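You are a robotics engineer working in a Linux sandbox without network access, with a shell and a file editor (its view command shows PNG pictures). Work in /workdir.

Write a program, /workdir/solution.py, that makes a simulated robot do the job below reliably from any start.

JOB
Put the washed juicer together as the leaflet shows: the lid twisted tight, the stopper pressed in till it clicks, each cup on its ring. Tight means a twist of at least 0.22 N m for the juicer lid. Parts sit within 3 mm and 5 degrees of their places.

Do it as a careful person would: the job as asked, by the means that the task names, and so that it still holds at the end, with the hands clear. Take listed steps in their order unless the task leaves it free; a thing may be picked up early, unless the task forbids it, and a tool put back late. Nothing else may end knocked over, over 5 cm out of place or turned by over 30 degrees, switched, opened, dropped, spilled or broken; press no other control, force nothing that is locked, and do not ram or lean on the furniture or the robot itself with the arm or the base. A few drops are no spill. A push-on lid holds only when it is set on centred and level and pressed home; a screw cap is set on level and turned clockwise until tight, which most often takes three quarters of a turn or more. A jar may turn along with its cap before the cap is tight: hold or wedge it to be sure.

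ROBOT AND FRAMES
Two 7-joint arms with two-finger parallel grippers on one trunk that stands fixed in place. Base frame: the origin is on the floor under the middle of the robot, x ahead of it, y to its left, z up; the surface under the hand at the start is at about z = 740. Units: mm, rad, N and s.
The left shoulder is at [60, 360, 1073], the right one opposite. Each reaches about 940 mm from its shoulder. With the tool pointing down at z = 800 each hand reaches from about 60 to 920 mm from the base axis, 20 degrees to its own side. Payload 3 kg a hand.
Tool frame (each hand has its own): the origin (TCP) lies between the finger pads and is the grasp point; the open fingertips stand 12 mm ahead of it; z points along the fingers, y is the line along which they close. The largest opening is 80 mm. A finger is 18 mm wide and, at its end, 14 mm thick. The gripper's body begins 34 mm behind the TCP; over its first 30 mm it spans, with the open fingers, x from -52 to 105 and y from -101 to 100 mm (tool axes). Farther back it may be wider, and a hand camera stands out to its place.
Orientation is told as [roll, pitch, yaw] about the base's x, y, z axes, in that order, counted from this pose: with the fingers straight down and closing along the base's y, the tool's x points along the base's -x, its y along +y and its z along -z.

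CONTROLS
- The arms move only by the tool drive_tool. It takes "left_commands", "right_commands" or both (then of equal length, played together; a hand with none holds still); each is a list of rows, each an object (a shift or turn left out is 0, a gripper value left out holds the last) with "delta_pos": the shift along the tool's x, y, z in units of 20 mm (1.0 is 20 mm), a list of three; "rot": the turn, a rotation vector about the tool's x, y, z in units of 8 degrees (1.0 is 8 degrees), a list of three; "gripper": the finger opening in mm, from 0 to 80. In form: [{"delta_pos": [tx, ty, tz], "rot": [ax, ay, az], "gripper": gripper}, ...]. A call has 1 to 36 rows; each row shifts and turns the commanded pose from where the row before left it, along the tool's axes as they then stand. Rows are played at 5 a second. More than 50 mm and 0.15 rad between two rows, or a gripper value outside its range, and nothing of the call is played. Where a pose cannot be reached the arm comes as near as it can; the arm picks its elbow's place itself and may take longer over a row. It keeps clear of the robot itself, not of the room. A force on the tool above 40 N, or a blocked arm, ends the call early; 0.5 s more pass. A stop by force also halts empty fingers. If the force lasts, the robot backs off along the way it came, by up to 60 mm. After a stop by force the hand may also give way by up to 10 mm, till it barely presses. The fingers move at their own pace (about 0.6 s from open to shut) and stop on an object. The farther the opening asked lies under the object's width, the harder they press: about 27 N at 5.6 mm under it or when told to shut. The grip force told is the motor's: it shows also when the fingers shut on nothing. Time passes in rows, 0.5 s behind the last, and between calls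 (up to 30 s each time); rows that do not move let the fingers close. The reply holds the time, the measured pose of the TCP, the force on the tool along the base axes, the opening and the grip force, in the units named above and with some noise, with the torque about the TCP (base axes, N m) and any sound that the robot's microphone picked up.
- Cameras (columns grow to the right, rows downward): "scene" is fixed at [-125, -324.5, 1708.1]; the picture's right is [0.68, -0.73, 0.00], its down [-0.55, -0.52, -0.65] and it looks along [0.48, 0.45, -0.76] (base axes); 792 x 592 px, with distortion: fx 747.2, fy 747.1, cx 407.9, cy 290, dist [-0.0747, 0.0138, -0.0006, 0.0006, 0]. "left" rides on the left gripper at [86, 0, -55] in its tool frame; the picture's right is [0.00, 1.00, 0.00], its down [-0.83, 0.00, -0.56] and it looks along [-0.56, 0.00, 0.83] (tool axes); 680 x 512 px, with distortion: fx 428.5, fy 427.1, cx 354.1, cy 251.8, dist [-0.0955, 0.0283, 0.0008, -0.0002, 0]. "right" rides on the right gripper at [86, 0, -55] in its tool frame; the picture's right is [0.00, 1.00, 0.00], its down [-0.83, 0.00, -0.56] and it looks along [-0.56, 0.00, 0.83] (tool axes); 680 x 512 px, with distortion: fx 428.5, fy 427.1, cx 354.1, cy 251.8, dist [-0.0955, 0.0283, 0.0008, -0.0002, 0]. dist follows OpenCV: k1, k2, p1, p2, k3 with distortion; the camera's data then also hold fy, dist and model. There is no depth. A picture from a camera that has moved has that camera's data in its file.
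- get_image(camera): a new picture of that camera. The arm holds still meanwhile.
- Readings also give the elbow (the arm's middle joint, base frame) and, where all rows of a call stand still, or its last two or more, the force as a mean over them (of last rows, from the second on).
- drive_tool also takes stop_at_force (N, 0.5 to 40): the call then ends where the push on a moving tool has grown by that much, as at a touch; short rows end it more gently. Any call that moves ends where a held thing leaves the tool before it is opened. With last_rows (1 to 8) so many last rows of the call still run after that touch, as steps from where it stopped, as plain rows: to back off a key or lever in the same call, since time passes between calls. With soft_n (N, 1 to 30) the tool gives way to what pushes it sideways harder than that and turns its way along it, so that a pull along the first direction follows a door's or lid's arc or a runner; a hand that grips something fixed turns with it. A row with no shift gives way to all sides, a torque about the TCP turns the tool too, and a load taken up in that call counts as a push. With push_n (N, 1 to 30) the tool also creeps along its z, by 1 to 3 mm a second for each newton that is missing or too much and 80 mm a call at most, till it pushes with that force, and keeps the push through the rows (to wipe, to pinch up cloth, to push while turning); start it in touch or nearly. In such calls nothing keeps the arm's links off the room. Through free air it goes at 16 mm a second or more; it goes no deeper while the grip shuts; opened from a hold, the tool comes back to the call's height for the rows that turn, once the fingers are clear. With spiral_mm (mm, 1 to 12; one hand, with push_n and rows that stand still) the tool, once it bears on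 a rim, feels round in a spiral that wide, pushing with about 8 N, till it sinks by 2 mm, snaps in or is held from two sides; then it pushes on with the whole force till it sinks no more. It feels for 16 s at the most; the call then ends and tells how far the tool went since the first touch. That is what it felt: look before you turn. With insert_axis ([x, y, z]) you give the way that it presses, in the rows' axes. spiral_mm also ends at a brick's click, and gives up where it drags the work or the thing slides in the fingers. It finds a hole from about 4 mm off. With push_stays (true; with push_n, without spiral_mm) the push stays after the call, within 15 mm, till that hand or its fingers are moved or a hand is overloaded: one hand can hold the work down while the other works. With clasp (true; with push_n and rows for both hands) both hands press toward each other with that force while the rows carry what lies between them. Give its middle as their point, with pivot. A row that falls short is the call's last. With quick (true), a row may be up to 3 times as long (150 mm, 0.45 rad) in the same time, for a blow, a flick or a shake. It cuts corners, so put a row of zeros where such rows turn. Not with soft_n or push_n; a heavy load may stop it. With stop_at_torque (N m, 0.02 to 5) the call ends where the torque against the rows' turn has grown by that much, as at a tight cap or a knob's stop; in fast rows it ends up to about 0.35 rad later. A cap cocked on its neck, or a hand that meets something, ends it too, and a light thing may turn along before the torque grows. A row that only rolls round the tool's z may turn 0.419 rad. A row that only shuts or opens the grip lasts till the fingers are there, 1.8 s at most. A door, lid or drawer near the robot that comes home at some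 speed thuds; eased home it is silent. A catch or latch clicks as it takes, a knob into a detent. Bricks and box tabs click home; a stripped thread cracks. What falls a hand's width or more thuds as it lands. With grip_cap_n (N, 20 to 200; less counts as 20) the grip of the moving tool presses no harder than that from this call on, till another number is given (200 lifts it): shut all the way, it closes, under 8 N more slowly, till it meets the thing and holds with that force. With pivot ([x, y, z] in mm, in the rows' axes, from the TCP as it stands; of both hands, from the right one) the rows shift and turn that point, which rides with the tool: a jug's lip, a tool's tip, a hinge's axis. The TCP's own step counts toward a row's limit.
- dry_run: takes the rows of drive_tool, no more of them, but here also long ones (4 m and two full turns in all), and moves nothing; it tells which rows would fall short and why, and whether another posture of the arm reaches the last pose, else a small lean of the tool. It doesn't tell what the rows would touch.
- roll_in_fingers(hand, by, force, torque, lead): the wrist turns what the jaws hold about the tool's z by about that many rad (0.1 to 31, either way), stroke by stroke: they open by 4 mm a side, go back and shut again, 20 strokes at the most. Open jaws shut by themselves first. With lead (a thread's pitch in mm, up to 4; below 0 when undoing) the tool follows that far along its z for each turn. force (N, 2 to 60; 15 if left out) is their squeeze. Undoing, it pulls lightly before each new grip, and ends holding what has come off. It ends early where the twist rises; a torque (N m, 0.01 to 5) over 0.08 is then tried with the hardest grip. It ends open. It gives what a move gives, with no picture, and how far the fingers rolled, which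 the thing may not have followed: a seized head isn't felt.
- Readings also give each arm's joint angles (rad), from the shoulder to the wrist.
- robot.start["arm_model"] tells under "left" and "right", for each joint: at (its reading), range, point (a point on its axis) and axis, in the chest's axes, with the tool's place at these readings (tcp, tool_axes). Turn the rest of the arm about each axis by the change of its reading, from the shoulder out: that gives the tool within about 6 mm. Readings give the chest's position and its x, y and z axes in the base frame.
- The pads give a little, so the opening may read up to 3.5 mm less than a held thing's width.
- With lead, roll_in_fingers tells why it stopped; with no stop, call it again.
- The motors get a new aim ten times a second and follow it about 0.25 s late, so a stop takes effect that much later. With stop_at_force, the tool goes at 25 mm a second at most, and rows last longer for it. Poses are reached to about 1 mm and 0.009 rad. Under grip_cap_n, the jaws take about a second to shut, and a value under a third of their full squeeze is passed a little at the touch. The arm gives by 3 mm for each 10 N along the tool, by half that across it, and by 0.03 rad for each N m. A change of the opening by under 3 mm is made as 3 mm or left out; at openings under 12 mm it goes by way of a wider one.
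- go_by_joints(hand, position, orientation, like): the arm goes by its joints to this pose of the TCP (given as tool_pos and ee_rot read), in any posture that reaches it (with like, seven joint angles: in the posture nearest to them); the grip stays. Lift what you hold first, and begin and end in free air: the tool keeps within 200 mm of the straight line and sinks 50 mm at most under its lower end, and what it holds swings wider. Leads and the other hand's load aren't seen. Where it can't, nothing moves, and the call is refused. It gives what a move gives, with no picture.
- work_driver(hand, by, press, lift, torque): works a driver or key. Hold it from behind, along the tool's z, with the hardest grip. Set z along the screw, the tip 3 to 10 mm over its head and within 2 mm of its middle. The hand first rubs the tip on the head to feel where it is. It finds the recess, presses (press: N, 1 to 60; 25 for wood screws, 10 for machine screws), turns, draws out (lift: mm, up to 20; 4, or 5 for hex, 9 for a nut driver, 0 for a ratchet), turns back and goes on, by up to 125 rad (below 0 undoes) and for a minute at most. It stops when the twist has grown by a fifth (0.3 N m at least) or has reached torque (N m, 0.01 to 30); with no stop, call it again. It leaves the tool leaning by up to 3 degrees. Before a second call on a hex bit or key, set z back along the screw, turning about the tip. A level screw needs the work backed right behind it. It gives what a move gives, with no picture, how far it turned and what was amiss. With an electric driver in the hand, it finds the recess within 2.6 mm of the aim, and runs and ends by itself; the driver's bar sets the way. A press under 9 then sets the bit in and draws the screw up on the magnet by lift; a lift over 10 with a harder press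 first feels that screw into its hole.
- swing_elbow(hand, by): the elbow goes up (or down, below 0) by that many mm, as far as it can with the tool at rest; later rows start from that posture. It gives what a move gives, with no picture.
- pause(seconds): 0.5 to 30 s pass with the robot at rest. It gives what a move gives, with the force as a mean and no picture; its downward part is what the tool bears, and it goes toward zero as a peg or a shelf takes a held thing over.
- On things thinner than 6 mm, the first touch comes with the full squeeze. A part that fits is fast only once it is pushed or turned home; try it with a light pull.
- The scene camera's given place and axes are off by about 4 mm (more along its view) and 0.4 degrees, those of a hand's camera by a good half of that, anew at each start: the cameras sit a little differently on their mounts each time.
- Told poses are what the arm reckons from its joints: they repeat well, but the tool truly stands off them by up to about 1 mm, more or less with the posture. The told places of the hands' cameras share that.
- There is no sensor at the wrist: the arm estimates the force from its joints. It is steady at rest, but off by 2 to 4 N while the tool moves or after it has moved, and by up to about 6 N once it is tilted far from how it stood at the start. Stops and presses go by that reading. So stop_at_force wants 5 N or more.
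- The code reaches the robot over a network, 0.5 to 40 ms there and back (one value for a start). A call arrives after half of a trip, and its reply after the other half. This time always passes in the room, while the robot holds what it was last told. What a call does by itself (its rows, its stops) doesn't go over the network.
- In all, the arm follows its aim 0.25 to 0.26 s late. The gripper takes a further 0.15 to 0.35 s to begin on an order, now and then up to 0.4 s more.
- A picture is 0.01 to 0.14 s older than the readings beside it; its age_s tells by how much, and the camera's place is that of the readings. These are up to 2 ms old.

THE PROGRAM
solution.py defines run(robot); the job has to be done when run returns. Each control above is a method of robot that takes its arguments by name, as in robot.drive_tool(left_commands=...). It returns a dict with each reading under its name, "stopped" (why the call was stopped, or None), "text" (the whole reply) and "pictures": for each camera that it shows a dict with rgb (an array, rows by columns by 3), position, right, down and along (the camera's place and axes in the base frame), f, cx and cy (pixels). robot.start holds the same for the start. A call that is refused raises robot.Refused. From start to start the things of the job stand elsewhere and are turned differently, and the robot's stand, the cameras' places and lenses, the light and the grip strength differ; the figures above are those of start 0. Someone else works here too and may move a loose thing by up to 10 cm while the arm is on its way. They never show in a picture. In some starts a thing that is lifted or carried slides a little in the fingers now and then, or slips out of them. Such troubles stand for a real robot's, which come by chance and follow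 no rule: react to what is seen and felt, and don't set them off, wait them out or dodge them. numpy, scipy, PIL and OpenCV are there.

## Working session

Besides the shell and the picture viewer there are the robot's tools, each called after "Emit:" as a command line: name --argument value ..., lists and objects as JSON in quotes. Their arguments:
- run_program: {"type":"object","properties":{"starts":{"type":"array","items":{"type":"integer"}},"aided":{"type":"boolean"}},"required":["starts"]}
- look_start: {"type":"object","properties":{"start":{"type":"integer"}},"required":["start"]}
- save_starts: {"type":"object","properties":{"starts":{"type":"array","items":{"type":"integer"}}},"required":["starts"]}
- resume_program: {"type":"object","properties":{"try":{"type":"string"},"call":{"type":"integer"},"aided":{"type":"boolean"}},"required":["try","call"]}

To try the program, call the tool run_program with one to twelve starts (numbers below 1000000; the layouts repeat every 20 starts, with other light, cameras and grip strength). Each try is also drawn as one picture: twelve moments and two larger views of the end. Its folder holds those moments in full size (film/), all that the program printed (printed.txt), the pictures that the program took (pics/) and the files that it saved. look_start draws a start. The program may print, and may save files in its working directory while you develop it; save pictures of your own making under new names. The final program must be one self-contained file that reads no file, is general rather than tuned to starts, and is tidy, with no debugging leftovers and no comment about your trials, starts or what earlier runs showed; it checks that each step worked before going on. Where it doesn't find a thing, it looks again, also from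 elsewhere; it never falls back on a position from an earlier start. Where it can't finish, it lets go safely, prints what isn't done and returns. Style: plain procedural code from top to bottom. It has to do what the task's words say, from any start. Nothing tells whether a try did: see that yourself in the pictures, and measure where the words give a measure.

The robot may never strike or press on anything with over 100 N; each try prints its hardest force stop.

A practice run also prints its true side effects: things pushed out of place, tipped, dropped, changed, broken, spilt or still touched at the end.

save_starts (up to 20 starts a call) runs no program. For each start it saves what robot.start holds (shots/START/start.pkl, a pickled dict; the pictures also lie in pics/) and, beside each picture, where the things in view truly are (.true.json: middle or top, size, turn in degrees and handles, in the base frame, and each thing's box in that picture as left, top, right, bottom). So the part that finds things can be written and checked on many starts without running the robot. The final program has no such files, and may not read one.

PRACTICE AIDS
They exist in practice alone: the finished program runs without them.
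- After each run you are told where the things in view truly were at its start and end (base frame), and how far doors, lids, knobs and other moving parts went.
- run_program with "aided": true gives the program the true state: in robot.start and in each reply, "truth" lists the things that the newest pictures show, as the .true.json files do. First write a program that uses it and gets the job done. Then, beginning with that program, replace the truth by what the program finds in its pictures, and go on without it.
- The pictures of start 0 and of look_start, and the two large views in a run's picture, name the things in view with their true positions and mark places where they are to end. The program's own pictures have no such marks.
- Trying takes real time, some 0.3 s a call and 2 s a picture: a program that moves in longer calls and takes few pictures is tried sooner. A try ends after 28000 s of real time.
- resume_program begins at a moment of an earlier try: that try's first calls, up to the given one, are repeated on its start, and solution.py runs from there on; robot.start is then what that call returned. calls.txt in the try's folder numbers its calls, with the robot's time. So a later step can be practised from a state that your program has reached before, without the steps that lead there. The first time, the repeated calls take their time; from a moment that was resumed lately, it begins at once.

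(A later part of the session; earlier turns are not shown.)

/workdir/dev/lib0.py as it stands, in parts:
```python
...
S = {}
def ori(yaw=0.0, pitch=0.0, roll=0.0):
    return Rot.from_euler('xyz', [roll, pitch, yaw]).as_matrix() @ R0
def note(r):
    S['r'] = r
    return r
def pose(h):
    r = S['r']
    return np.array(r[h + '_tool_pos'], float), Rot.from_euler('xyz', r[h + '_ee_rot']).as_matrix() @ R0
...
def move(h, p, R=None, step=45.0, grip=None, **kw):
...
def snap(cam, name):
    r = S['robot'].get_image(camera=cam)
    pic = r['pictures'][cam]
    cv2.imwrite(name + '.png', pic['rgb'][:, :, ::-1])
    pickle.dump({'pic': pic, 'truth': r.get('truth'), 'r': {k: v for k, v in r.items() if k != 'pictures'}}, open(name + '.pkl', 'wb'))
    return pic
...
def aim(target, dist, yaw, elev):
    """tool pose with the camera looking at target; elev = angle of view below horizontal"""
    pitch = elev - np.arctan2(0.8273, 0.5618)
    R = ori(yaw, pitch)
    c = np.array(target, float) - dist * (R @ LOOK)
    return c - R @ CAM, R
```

View /workdir/pics/leaf.png

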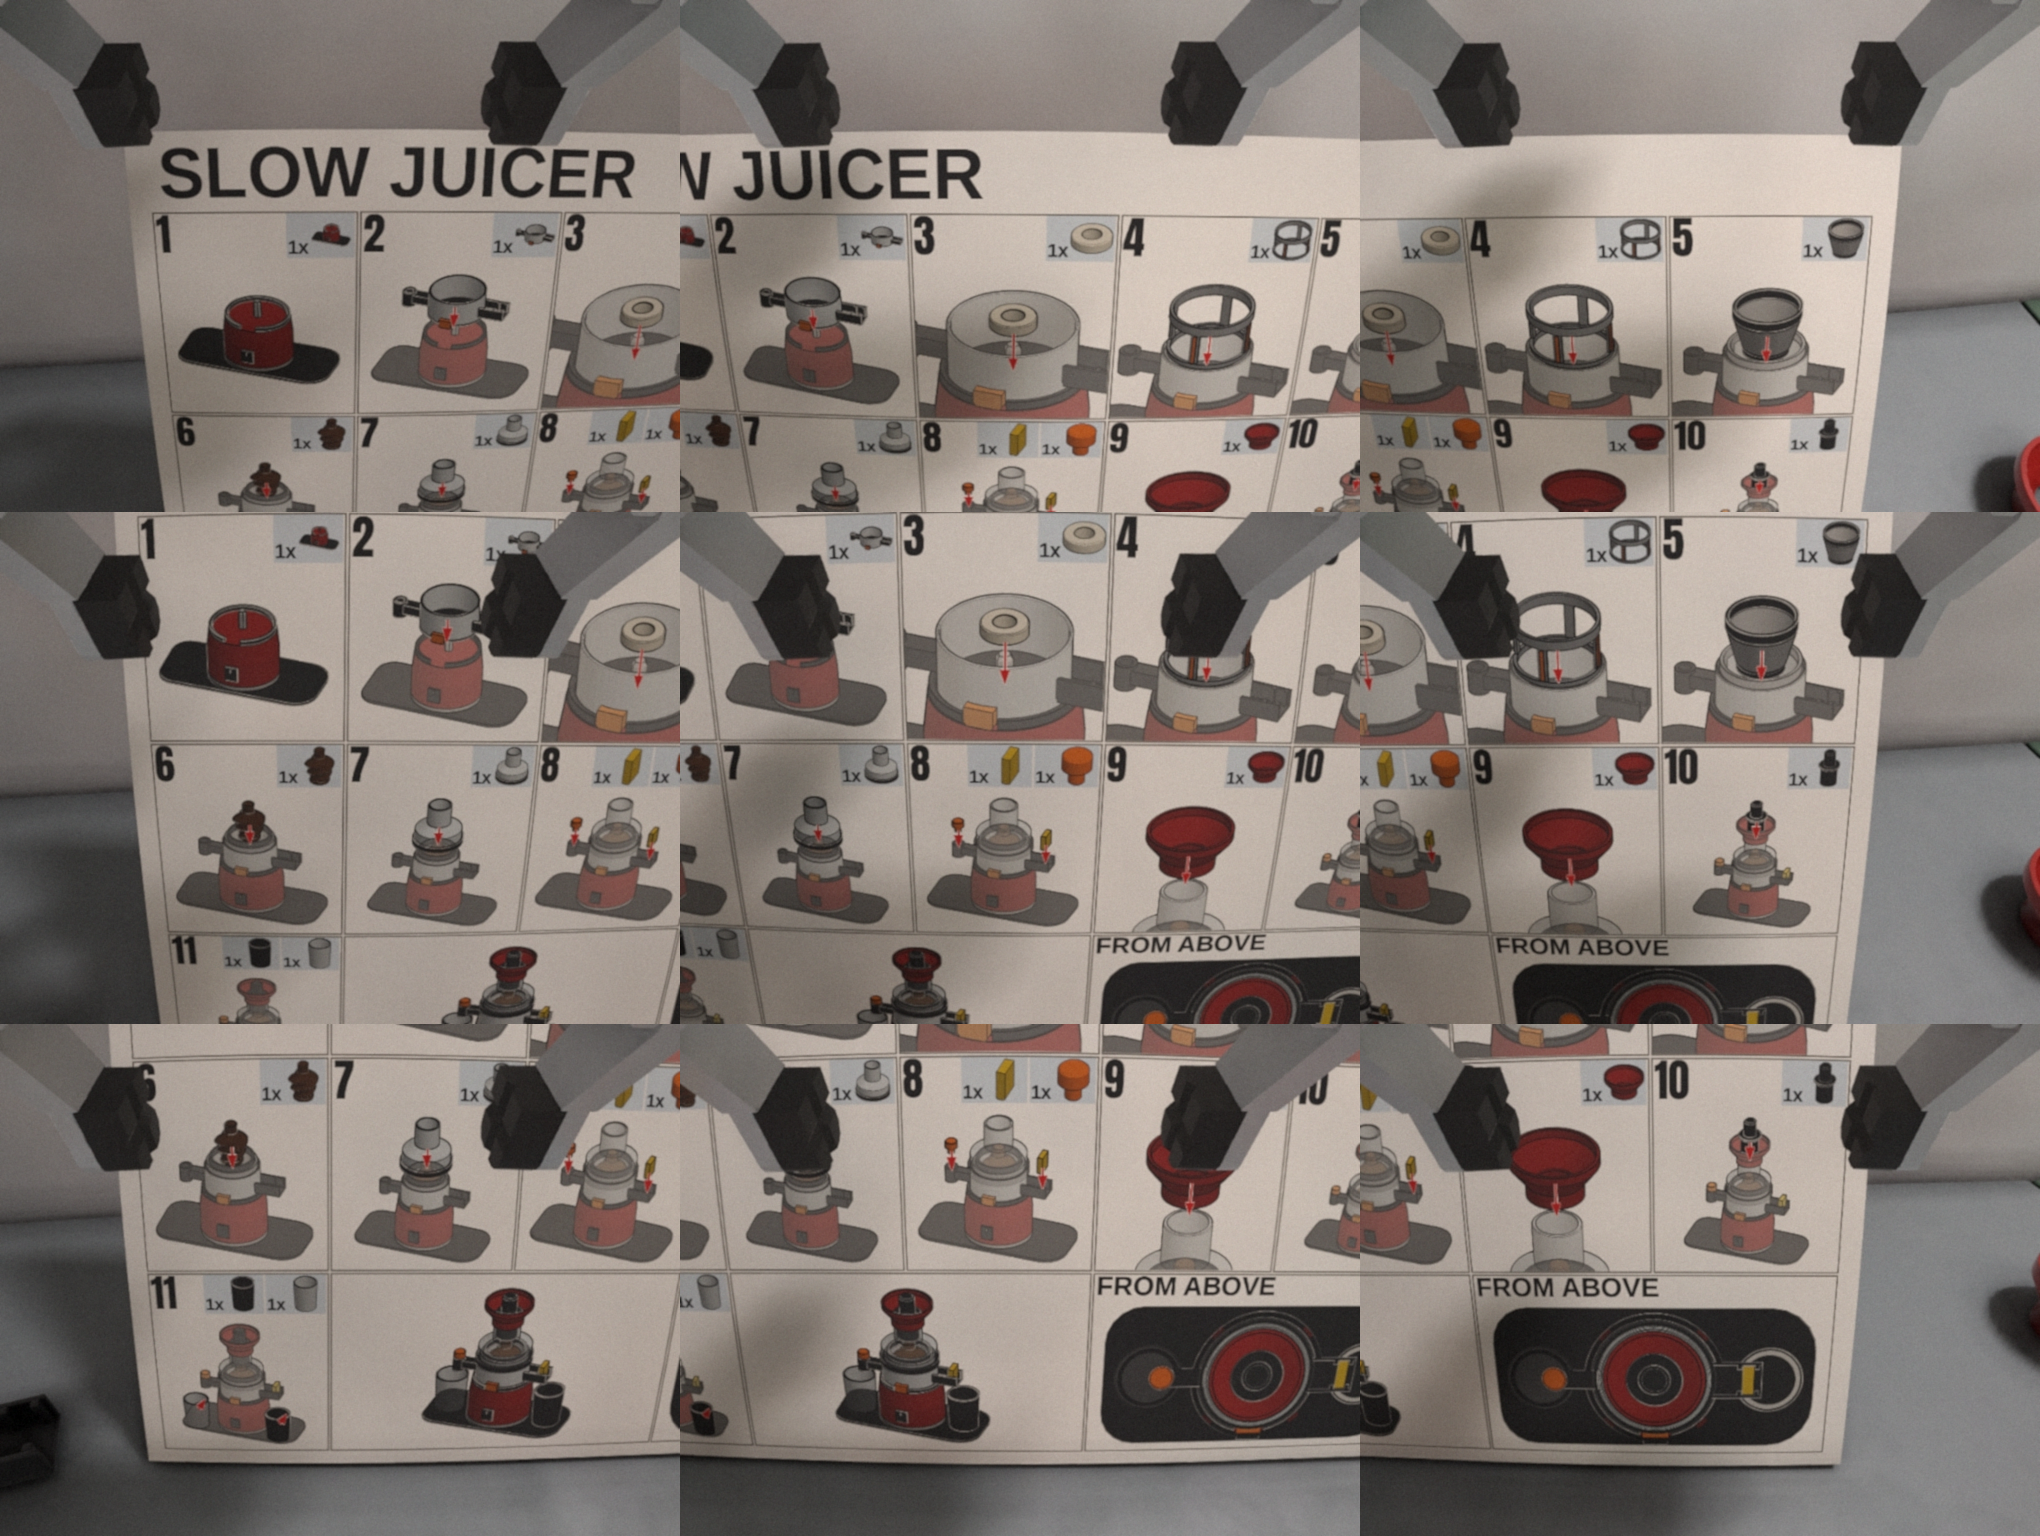

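View /workdir/runs/003_start0/film.png

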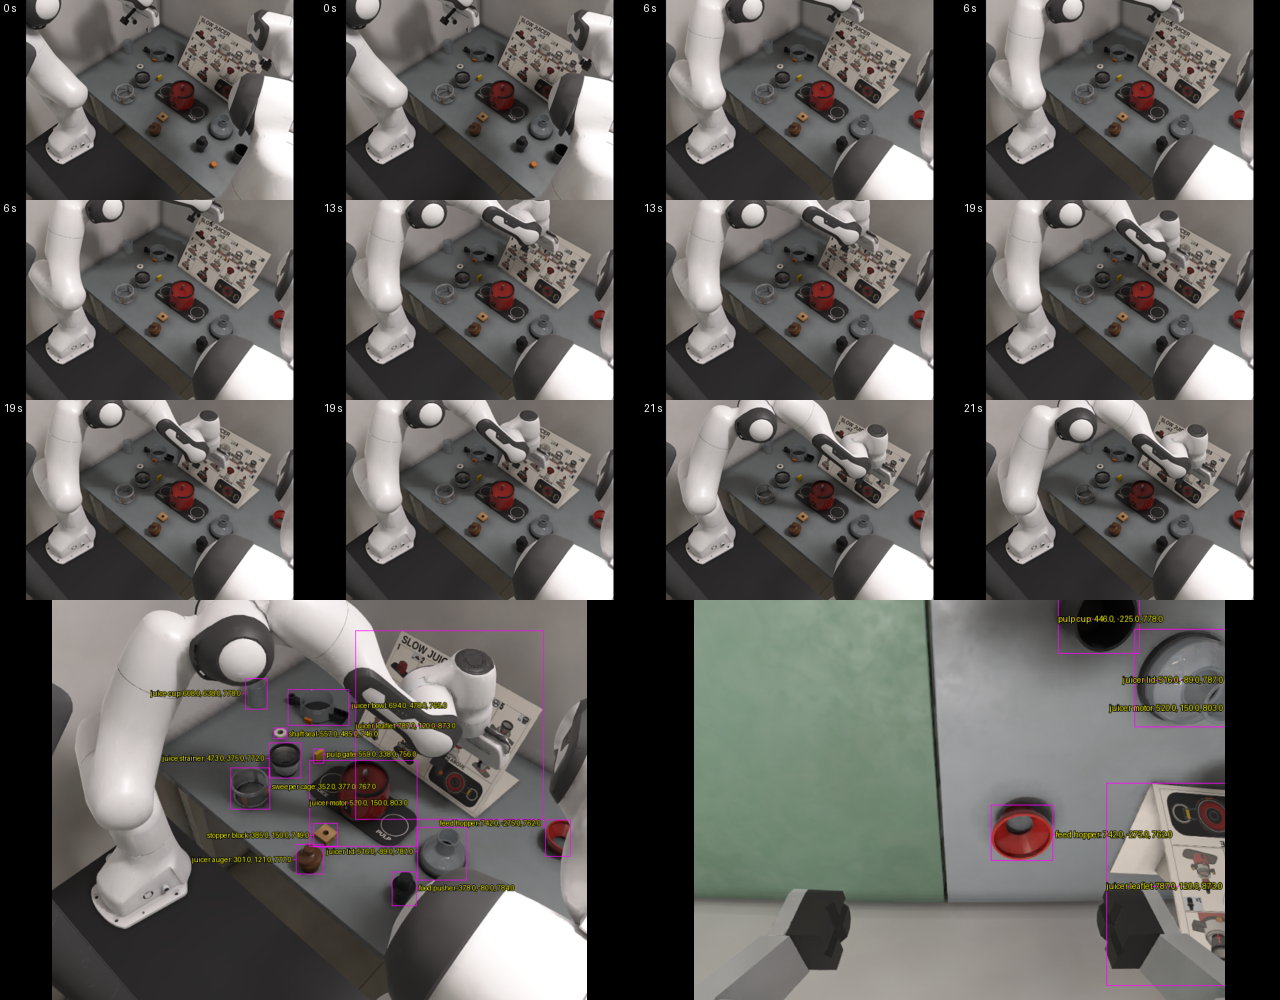

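```bash
cd /workdir; cat > dev/e2.py <<'E'
def run(robot):
    S['robot'] = robot; note(robot.start)
    T = {t['name']: t for t in robot.start['truth']}
    move('right', [450, -400, 1100], ori())
    def shoot(h, name, tag, views):
        t = T[name]
        for k, (d, yaw, el, dz) in enumerate(views):
            p, R = aim(np.array(t['centre']) + [0, 0, dz], d, np.radians(yaw), np.radians(el))
            p0, Ra = pose(h)
            if k == 0:
                move(h, [p0[0], p0[1], max(p0[2], 960)])
                move(h, [p[0], p[1], max(p[2], 960)], R)
            move(h, p, R)
            snap(h, '%s_%d' % (tag, k))
    shoot('left', 'juicer motor', 'motor', [(260, 0, 90, 30), (180, 0, 90, 40), (200, 0, 50, 30), (220, -60, 45, 30)])
    shoot('left', 'juicer bowl', 'bowl', [(200, 0, 90, 10), (200, 0, 50, 0), (200, -70, 50, 0), (200, 50, 50, 0)])
    shoot('left', 'shaft seal', 'seal', [(150, 0, 90, 0), (160, 0, 50, 0)])
    shoot('left', 'juice cup', 'jcup', [(190, 0, 90, 0), (190, 0, 50, 0)])
    shoot('left', 'juice strainer', 'strainer', [(180, 0, 90, 0), (190, 0, 50, 0)])
    shoot('left', 'pulp gate', 'gate', [(170, 0, 90, 0), (180, 40, 55, 0)])
    shoot('left', 'sweeper cage', 'cage', [(180, 0, 90, 0), (190, 0, 50, 0), (190, -60, 35, 0)])
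    shoot('left', 'juicer auger', 'auger', [(180, -30, 90, 0), (190, -30, 50, 0), (190, -60, 30, 0)])
    shoot('left', 'stopper block', 'block', [(200, -30, 80, 0)])
    move('left', [400, 200, 1000], ori())
    move('left', [450, 400, 1100], ori())
    shoot('right', 'juicer lid', 'lid', [(200, 0, 90, 0), (210, 0, 50, 0), (230, 30, 35, 0)])
    shoot('right', 'food pusher', 'pusher', [(190, 0, 90, 0), (190, 30, 50, 0), (190, 40, 30, 0)])
    shoot('right', 'spout stopper', 'stopper', [(180, 0, 90, 0), (170, 0, 45, 0), (170, 60, 30, 0)])
    shoot('right', 'pulp cup', 'pcup', [(190, 0, 90, 0), (190, 0, 50, 0)])
    shoot('right', 'feed hopper', 'hopper', [(170, 0, 90, 0), (170, 0, 50, 0), (170, 0, 28, 0)])
E
cat dev/lib0.py dev/e2.py > solution.py
```

```text
(no output)
```

Emit:
run_program --starts '[0]' --aided true

```text
start 0: the program ran to its end; ended at 112 s after 105 calls; force stops 3, the hardest at 40 N; side effects: none; picture: runs/004_start0/film.png
truly, at the start (base frame, mm): juicer motor middle [520.0, 150.0, 803.0], turned -90.0 degrees; juicer bowl middle [694.0, 478.0, 765.0], turned -77.0 degrees; shaft seal middle [557.0, 485.0, 746.0], turned 69.0 degrees; sweeper cage middle [352.0, 377.0, 767.0], turned 120.0 degrees; juice strainer middle [473.0, 375.0, 772.0], turned 1.0 degrees; juicer auger middle [301.0, 121.0, 777.0], turned 107.0 degrees; feed hopper middle [742.0, -275.0, 762.0], turned 156.0 degrees; food pusher middle [378.0, -80.0, 784.0], turned -86.0 degrees; pulp gate middle [559.0, 338.0, 756.0], turned -96.0 degrees; juice cup middle [608.0, 638.0, 778.0], turned -71.0 degrees; pulp cup middle [446.0, -225.0, 778.0], turned 95.0 degrees; juicer lid middle [516.0, -89.0, 787.0], turned 98.0 degrees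; spout stopper middle [348.0, -168.0, 752.0], turned -92.0 degrees; juicer leaflet middle [787.0, 120.0, 873.0], turned -95.0 degrees; stopper block middle [385.0, 150.0, 749.0], turned -90.0 degrees
truly, at the end (base frame, mm): juicer motor middle [520.0, 150.0, 803.0], turned -90.0 degrees; juicer bowl middle [694.0, 478.0, 765.0], turned -77.0 degrees; shaft seal middle [612.0, 533.0, 746.0], turned 89.0 degrees; sweeper cage middle [352.0, 377.0, 767.0], turned 120.0 degrees; juice strainer middle [473.0, 375.0, 772.0], turned 1.0 degrees; juicer auger middle [301.0, 121.0, 777.0], turned 107.0 degrees; feed hopper middle [742.0, -275.0, 762.0], turned 156.0 degrees; food pusher middle [378.0, -80.0, 784.0], turned -86.0 degrees; pulp gate middle [559.0, 338.0, 756.0], turned -96.0 degrees; pulp cup middle [446.0, -225.0, 778.0], turned 95.0 degrees; juicer lid middle [516.0, -89.0, 787.0], turned 98.0 degrees; spout stopper middle [348.0, -168.0, 752.0], turned -92.0 degrees; juicer leaflet middle [787.0, 120.0, 873.0], turned -95.0 degrees; stopper block middle [385.0, 150.0, 749.0], turned -90.0 degrees
 err 0.004 F [1.2, 0.7, -1.6] w 80.0 None t 72.5
move right [556.2 -89.  893.2] -> [555.6 -88.1 893.3] ang err 0.004 F [0.9, 0.4, -0.7] w 80.0 None t 74.2
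move right [472.1 -89.  901.9] -> [472.1 -89.1 900.8] ang err 0.011 F [0.6, 0.5, -0.2] w 80.0 None t 75.8
move right [ 439.4 -133.2  898.1] -> [ 439.9 -132.2  899.2] ang err 0.014 F [0.4, 2.3, -0.6] w 80.0 None t 77.4
move right [ 439.9 -132.2  960. ] -> [ 439.3 -133.3  960.2] ang err 0.005 F [-0.6, 0.7, -1.6] w 80.0 None t 78.4
move right [418.2 -80.  960. ] -> [418.9 -79.6 959.9] ang err 0.005 F [1.7, 0.3, -0.5] w 80.0 None t 80.6
move right [418.2 -80.  880.2] -> [418.1 -79.8 880.3] ang err 0.005 F [0.6, 0.3, -0.2] w 80.0 None t 81.6
move right [351.2 -95.5 883.6] -> [351.2 -96.  882.8] ang err 0.001 F [0.7, 0.0, -1.1] w 80.0 None t 83.5
move right [ 329.6 -120.6  867. ] -> [ 329.8 -119.6  867.1] ang err 0.003 F [1.1, 0.2, -1.2] w 80.0 None t 87.0
move right [ 329.8 -119.6  960. ] -> [ 329.1 -120.6  959.6] ang err 0.005 F [0.4, 0.6, -1.9] w 80.0 None t 88.2
move right [ 388.2 -168.   960. ] -> [ 388.7 -167.1  959.9] ang err 0.008 F [0.6, 0.5, -0.9] w 80.0 None t 91.2
move right [ 388.2 -168.   838.2] -> [ 388.3 -168.3  838.9] ang err 0.004 F [1.0, 0.0, -1.7] w 80.0 None t 93.2
move right [ 322.6 -168.   834.3] -> [ 322.7 -168.6  834.6] ang err 0.001 F [0.9, 0.7, -1.4] w 80.0 None t 95.1
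move right [ 325.1 -207.7  825. ] -> [ 324.4 -207.7  824.4] ang err 0.003 F [-0.9, 0.0, -0.3] w 80.0 None t 98.3
move right [ 324.4 -207.7  960. ] -> [ 324.5 -207.5  959.7] ang err 0.005 F [-0.4, 1.0, -1.7] w 80.0 None t 103.0
move right [ 486.2 -225.   960. ] -> [ 353.8 -210.4  958.2] ang err 1.185 F [-0.7, 1.2, -1.9] w 80.0 None t 104.1
move right [ 486.2 -225.   874.2] -> [ 355.7 -210.3  955.7] ang err 1.172 F [0.0, 1.3, -1.0] w 80.0 None t 104.8
move right [ 415.  -225.   877.6] -> [ 414.8 -224.9  877.7] ang err 0.005 F [0.3, 1.1, -1.4] w 80.0 None t 107.0
move right [ 414.8 -224.9  960. ] -> [ 414.  -225.8  888.4] ang err 0.010 F [-0.3, -0.1, -1.4] w 80.0 None t 107.7
move right [ 782.2 -275.   960. ] -> [ 416.8 -226.7  888.5] ang err 0.707 F [0.2, 1.5, -2.1] w 80.0 None t 108.5
move right [ 782.2 -275.   838.2] -> [ 420.7 -227.3  886.5] ang err 0.700 F [-0.5, 0.9, -1.9] w 80.0 None t 109.2
move right [ 723.9 -275.   846.2] -> [ 431.6 -230.6  884.5] ang err 0.021 F [0.1, 0.8, -0.9] w 80.0 None t 110.0
move right [ 693.6 -275.   833.3] -> [ 692.2 -277.5  833.3] ang err 0.013 F [-0.1, 1.1, -1.4] w 80.0 None t 112.1
```

```bash
cd /workdir/runs/004_start0; cut -c1-260 printed.txt | head -56; python3 -c "
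from PIL import Image
def mk(names,out,cols=3):
    im=Image.new('RGB',(680*cols,512*((len(names)+cols-1)//cols)))
    for k,n in enumerate(names): im.paste(Image.open(n+'.png').rotate(180),((k%cols)*680,(k//cols)*512))
    im.save('/workdir/pics/'+out+'.png')
mk(['motor_0','motor_1','motor_2','motor_3','bowl_0','bowl_1','bowl_2','bowl_3','seal_1'],'a')
"
```

```text
move right [ 450 -400 1100] -> [ 449.3 -400.2 1099.2] ang err 0.003 F [0.5, 1.1, -1.5] w 80.0 None t 2.3
move left [ 530.9  419.5 1058.6] -> [ 531.   419.7 1058.6] ang err 0.000 F [-1.1, 0.1, 1.0] w 80.0 None t 3.1
move left [560.2 150.  999.2] -> [560.4 150.2 998.7] ang err 0.004 F [-0.8, 0.6, 1.2] w 80.0 None t 5.0
move left [560.2 150.  999.2] -> [560.4 150.  999.6] ang err 0.003 F [-1.2, -0.4, 1.3] w 80.0 None t 5.7
move left [560.2 150.  929.2] -> [559.9 149.3 928.8] ang err 0.006 F [-1.4, -1.1, 1.1] w 80.0 None t 6.7
move left [482.6 150.  940.2] -> [482.6 150.4 939.6] ang err 0.003 F [-0.8, 1.1, 3.2] w 80.0 None t 8.3
move left [489.6 202.6 950.7] -> [490.  203.1 951.7] ang err 0.011 F [-0.7, 0.8, 1.3] w 80.0 None t 10.5
move left [490.  203.1 960. ] -> [489.8 203.3 959.5] ang err 0.006 F [-0.7, 1.0, -0.1] w 80.0 None t 11.2
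move left [734.2 478.  960. ] -> [725.3 468.1 959.1] ang err 0.044 F [-0.3, 0.7, 1.8] w 80.0 None t 14.3
move left [734.2 478.  881.2] -> [727.7 472.9 919.3] ang err 0.024 F [-0.4, -0.5, 1.4] w 80.0 None t 15.2
move left [656.6 478.  872.2] -> [656.8 477.7 873.3] ang err 0.004 F [-0.3, 0.8, 0.9] w 80.0 None t 17.2
move left [681.2 513.2 872.2] -> [680.7 513.1 872.2] ang err 0.006 F [-1.2, 1.3, 1.2] w 80.0 None t 19.6
move left [669.9 449.3 872.2] -> [669.6 449.9 871. ] ang err 0.010 F [0.1, 1.5, 1.1] w 80.0 None t 23.2
move left [669.6 449.9 960. ] -> [669.9 449.4 960.9] ang err 0.005 F [-0.3, 2.1, 1.5] w 80.0 None t 24.3
move left [597.2 485.  960. ] -> [597.7 484.7 960.5] ang err 0.005 F [0.4, -0.6, 1.9] w 80.0 None t 26.6
move left [597.2 485.  802.2] -> [597.8 485.8 802.3] ang err 0.006 F [0.4, -0.8, 2.0] w 80.0 None t 27.9
move left [545.3 485.  822.6] -> [544.9 485.  821.4] ang err 0.007 F [-0.5, 0.2, 1.1] w 80.0 None t 29.7
move left [544.9 485.  960. ] -> [543.7 484.4 961.1] ang err 0.004 F [-0.5, 1.4, 1.2] w 80.0 None t 31.1
move left [648.2 638.  960. ] -> [623.6 599.9 961.2] ang err 0.175 F [-1.3, -3.8, 3.4] w 80.0 stopped in row 6 (left hand): the force on the tool passed its limit at 40 N (the readings are from after the stop); the commanded pose is now the measured one t 32.8
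move left [648.2 638.  874.2] -> [629.1 600.7 954.9] ang err 0.171 F [0.0, -3.4, 1.2] w 80.0 stopped in row 2 (left hand): the force on the tool passed its limit at 40 N (the readings are from after the stop); the commanded pose is now the measured one t 33.7
move left [577.  638.  877.6] -> [627.1 601.1 949.1] ang err 0.484 F [0.0, 0.6, 1.0] w 80.0 stopped in row 2 (left hand): the force on the tool passed its limit at 40 N (the readings are from after the stop); the commanded pose is now the measured one t 34.6
move left [627.1 601.1 960. ] -> [627.1 600.8 959.8] ang err 0.004 F [-1.3, 0.0, 0.8] w 80.0 None t 35.4
move left [513.2 375.  960. ] -> [513.6 374.9 960.6] ang err 0.005 F [-0.1, -0.1, 1.2] w 80.0 None t 37.1
move left [513.2 375.  858.2] -> [513.  375.2 858.4] ang err 0.007 F [-0.4, -2.0, 1.7] w 80.0 None t 38.2
move left [442.  375.  871.6] -> [441.9 374.7 871.3] ang err 0.006 F [-0.1, 1.2, 1.1] w 80.0 None t 40.0
move left [441.9 374.7 960. ] -> [442.1 374.8 959.5] ang err 0.002 F [-0.7, 1.8, 0.8] w 80.0 None t 41.0
move left [599.2 338.  960. ] -> [598.9 337.2 960.5] ang err 0.003 F [0.4, -0.7, 1.5] w 80.0 None t 42.7
move left [599.2 338.  832.2] -> [599.1 339.  832.2] ang err 0.003 F [0.2, -1.0, 1.2] w 80.0 None t 44.0
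move left [546.4 327.4 849.7] -> [546.9 326.6 849.4] ang err 0.006 F [1.0, 1.2, 0.6] w 80.0 None t 46.0
move left [546.9 326.6 960. ] -> [546.4 327.7 960.1] ang err 0.005 F [-0.2, 0.7, 1.6] w 80.0 None t 47.1
move left [392.2 377.  960. ] -> [392.6 376.8 960.2] ang err 0.004 F [0.9, -0.8, 1.7] w 80.0 None t 49.1
move left [392.2 377.  853.2] -> [392.  376.6 852.6] ang err 0.003 F [-0.5, -0.5, 1.0] w 80.0 None t 50.2
move left [321.  377.  866.6] -> [327.7 377.5 865.6] ang err 0.059 F [0.3, 1.7, 1.1] w 80.0 None t 54.4
move left [324.1 425.2 855.1] -> [329.3 378.6 864.4] ang err 1.054 F [1.2, 1.9, 0.9] w 80.0 None t 55.2
move left [329.3 378.6 960. ] -> [328.4 378.8 960.1] ang err 0.003 F [0.6, 1.1, 0.7] w 80.0 None t 56.3
move left [335.9 100.9 960. ] -> [334.9 100.8 961.2] ang err 0.006 F [0.8, 0.1, 0.8] w 80.0 None t 58.4
move left [335.9 100.9 863.2] -> [336.  100.7 862.6] ang err 0.011 F [-0.4, -0.2, 2.4] w 80.0 None t 59.5
move left [274.2 136.5 876.6] -> [275.  136.3 877.7] ang err 0.006 F [-0.6, 1.6, 1.1] w 80.0 None t 61.3
move left [269.4 175.7 860. ] -> [275.4 136.7 876.6] ang err 0.616 F [-0.1, 1.1, 1.4] w 80.0 None t 62.1
move left [275.4 136.7 960. ] -> [275.2 137.5 960.1] ang err 0.002 F [-0.2, 0.4, 0.5] w 80.0 None t 63.1
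move left [403.4 139.4 960. ] -> [404.4 139.4 960.8] ang err 0.005 F [-0.4, 0.7, 1.6] w 80.0 None t 64.4
move left [403.4 139.4 860.6] -> [403.2 139.8 860.3] ang err 0.009 F [-0.2, 0.2, 2.9] w 80.0 None t 65.5
move left [ 400  200 1000] -> [399.9 199.9 999.4] ang err 0.002 F [-1.5, 0.2, 1.5] w 80.0 None t 67.2
move left [ 450  400 1100] -> [ 449.8  400.2 1101.2] ang err 0.005 F [-0.5, -0.3, 1.3] w 80.0 None t 68.9
move right [ 449.5 -400.1 1099.9] -> [ 449.7 -399.8 1099.7] ang err 0.000 F [0.5, 1.7, -0.7] w 80.0 None t 69.7
move right [556.2 -89.  960. ] -> [556.4 -90.1 960.3] ang err 0.004 F [1.2, 0.7, -1.6] w 80.0 None t 72.5
move right [556.2 -89.  893.2] -> [555.6 -88.1 893.3] ang err 0.004 F [0.9, 0.4, -0.7] w 80.0 None t 74.2
move right [472.1 -89.  901.9] -> [472.1 -89.1 900.8] ang err 0.011 F [0.6, 0.5, -0.2] w 80.0 None t 75.8
move right [ 439.4 -133.2  898.1] -> [ 439.9 -132.2  899.2] ang err 0.014 F [0.4, 2.3, -0.6] w 80.0 None t 77.4
move right [ 439.9 -132.2  960. ] -> [ 439.3 -133.3  960.2] ang err 0.005 F [-0.6, 0.7, -1.6] w 80.0 None t 78.4
move right [418.2 -80.  960. ] -> [418.9 -79.6 959.9] ang err 0.005 F [1.7, 0.3, -0.5] w 80.0 None t 80.6
move right [418.2 -80.  880.2] -> [418.1 -79.8 880.3] ang err 0.005 F [0.6, 0.3, -0.2] w 80.0 None t 81.6
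move right [351.2 -95.5 883.6] -> [351.2 -96.  882.8] ang err 0.001 F [0.7, 0.0, -1.1] w 80.0 None t 83.5
move right [ 329.6 -120.6  867. ] -> [ 329.8 -119.6  867.1] ang err 0.003 F [1.1, 0.2, -1.2] w 80.0 None t 87.0
move right [ 329.8 -119.6  960. ] -> [ 329.1 -120.6  959.6] ang err 0.005 F [0.4, 0.6, -1.9] w 80.0 None t 88.2
move right [ 388.2 -168.   960. ] -> [ 388.7 -167.1  959.9] ang err 0.008 F [0.6, 0.5, -0.9] w 80.0 None t 91.2
```

View /workdir/pics/a.png

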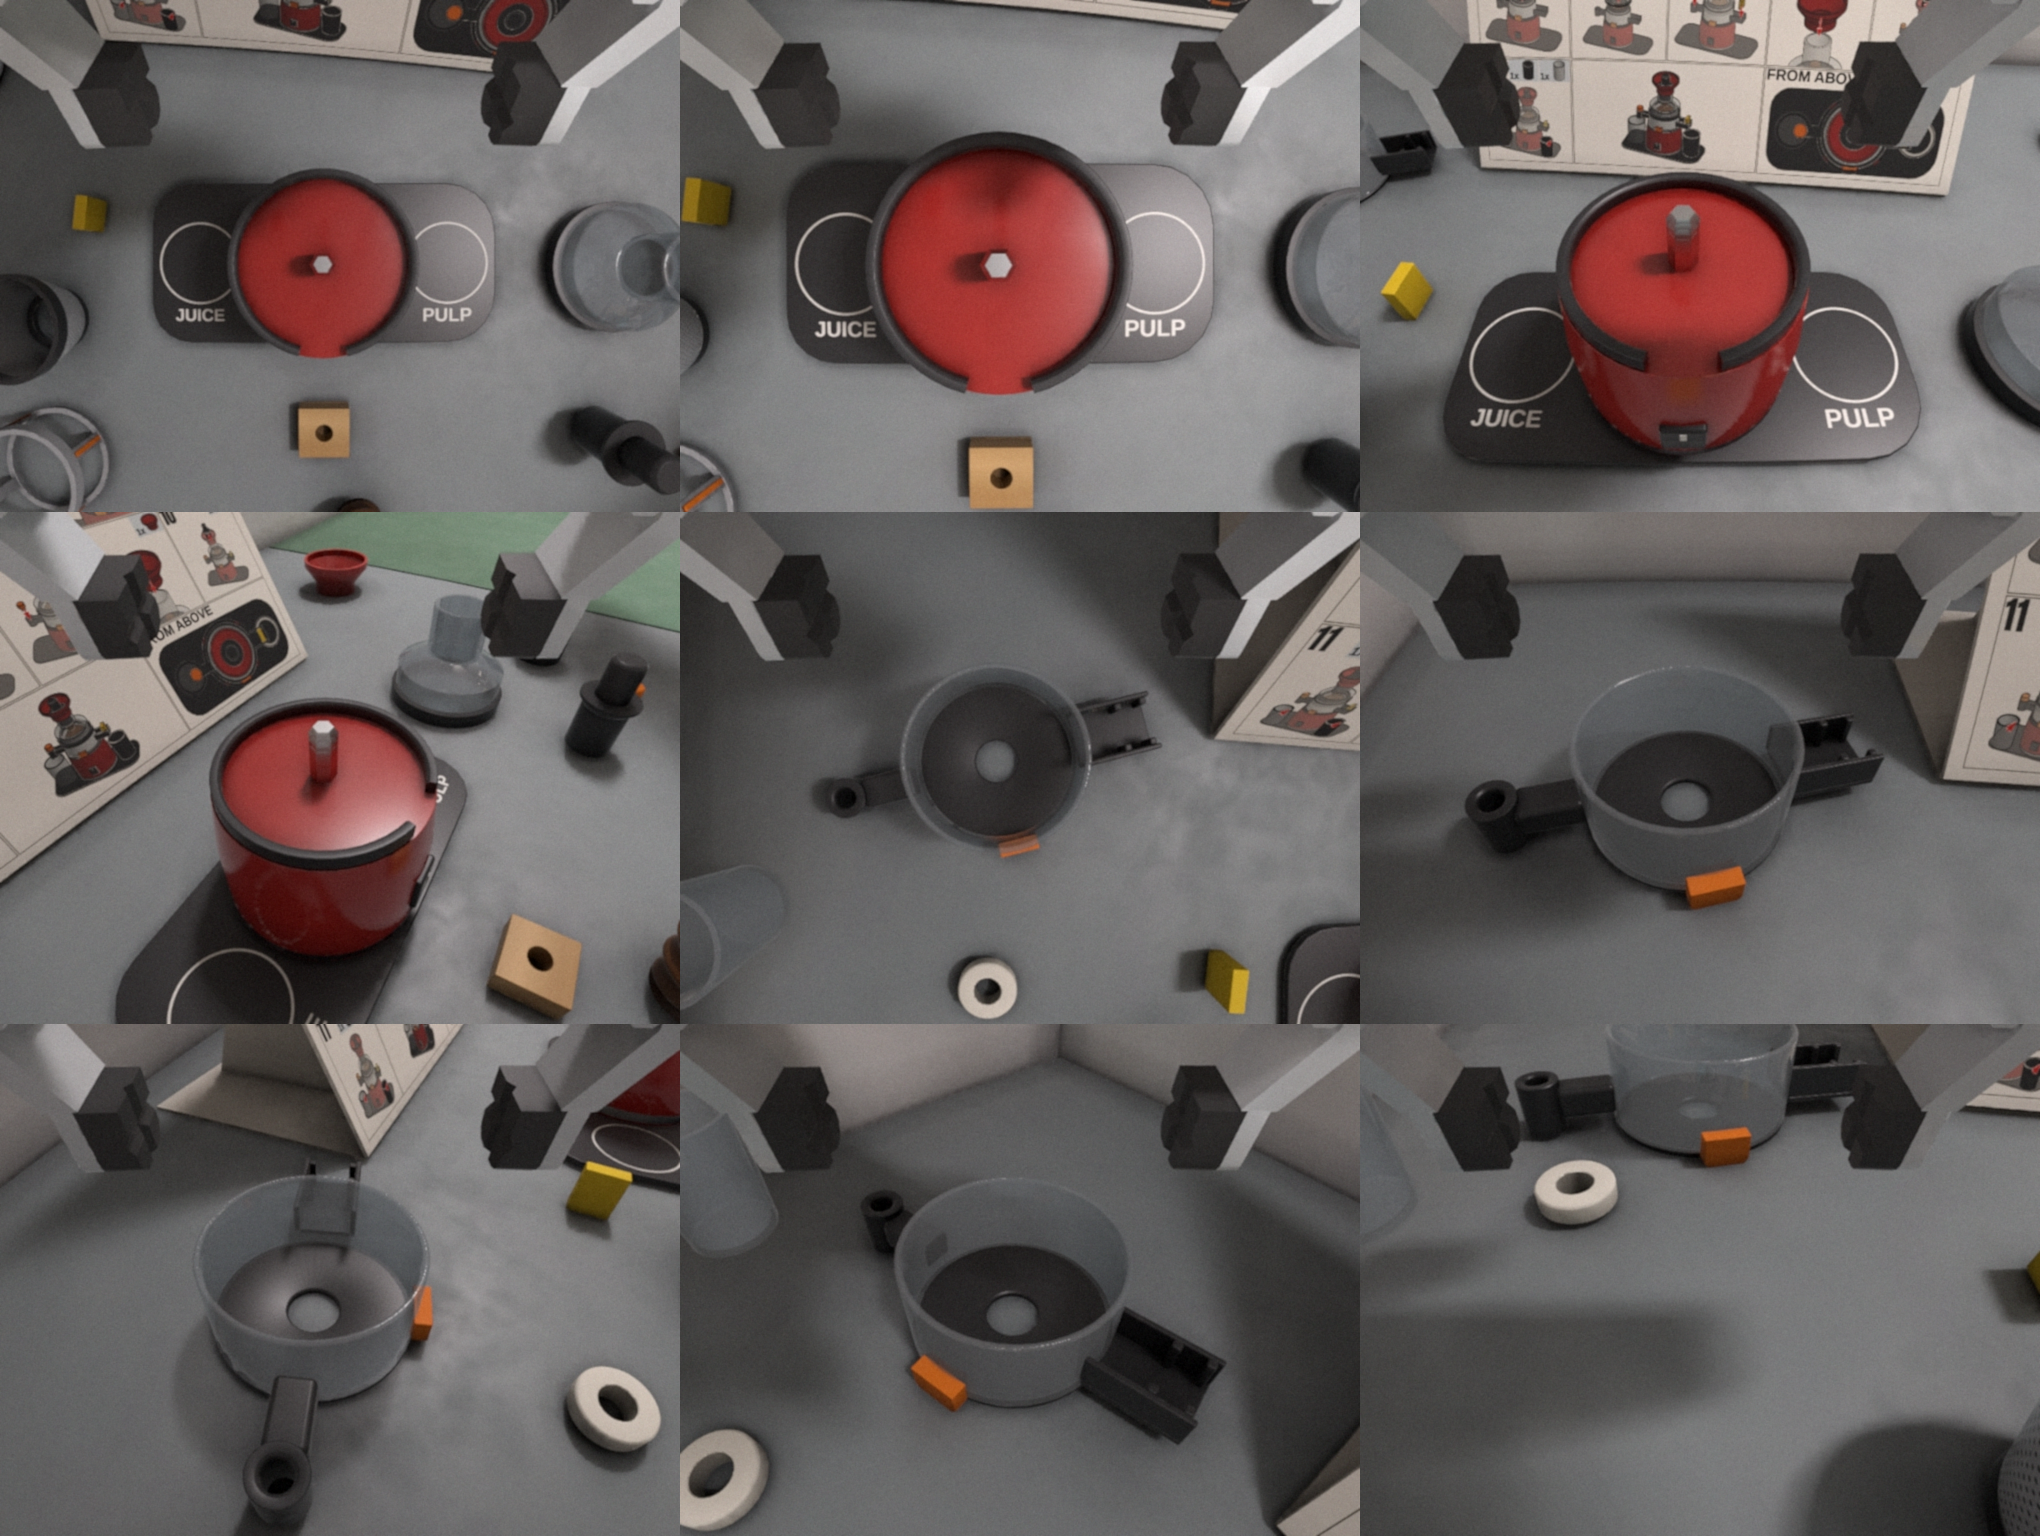

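```bash
cd /workdir/runs/004_start0; cat > /workdir/dev/mk.py <<'E'
import sys
from PIL import Image
def mk(names,out,cols=3,crop=None,scale=1,rot=180):
    ims=[]
    for n in names:
        im=Image.open(n if n.endswith('.png') else n+'.png').rotate(rot)
        if crop: im=im.crop(crop)
        if scale!=1: im=im.resize((int(im.width*scale),int(im.height*scale)),Image.LANCZOS)
        ims.append(im)
    w,h=ims[0].size
    im=Image.new('RGB',(w*cols,h*((len(names)+cols-1)//cols)))
    for k,i in enumerate(ims): im.paste(i,((k%cols)*w,(k//cols)*h))
    im.save('/workdir/pics/'+out+'.png')
E
PYTHONPATH=/workdir/dev python3 -c "
from mk import mk
mk(['strainer_0','strainer_1','gate_0','gate_1','cage_0','cage_1','auger_0','auger_1','lid_0','lid_1','lid_2','pusher_0','pusher_1','pusher_2','stopper_0','stopper_1','stopper_2','pcup_1','hopper_2','block_0'],'a',5,(156,90,496,430),1.15)
"
```

```text
(no output)
```

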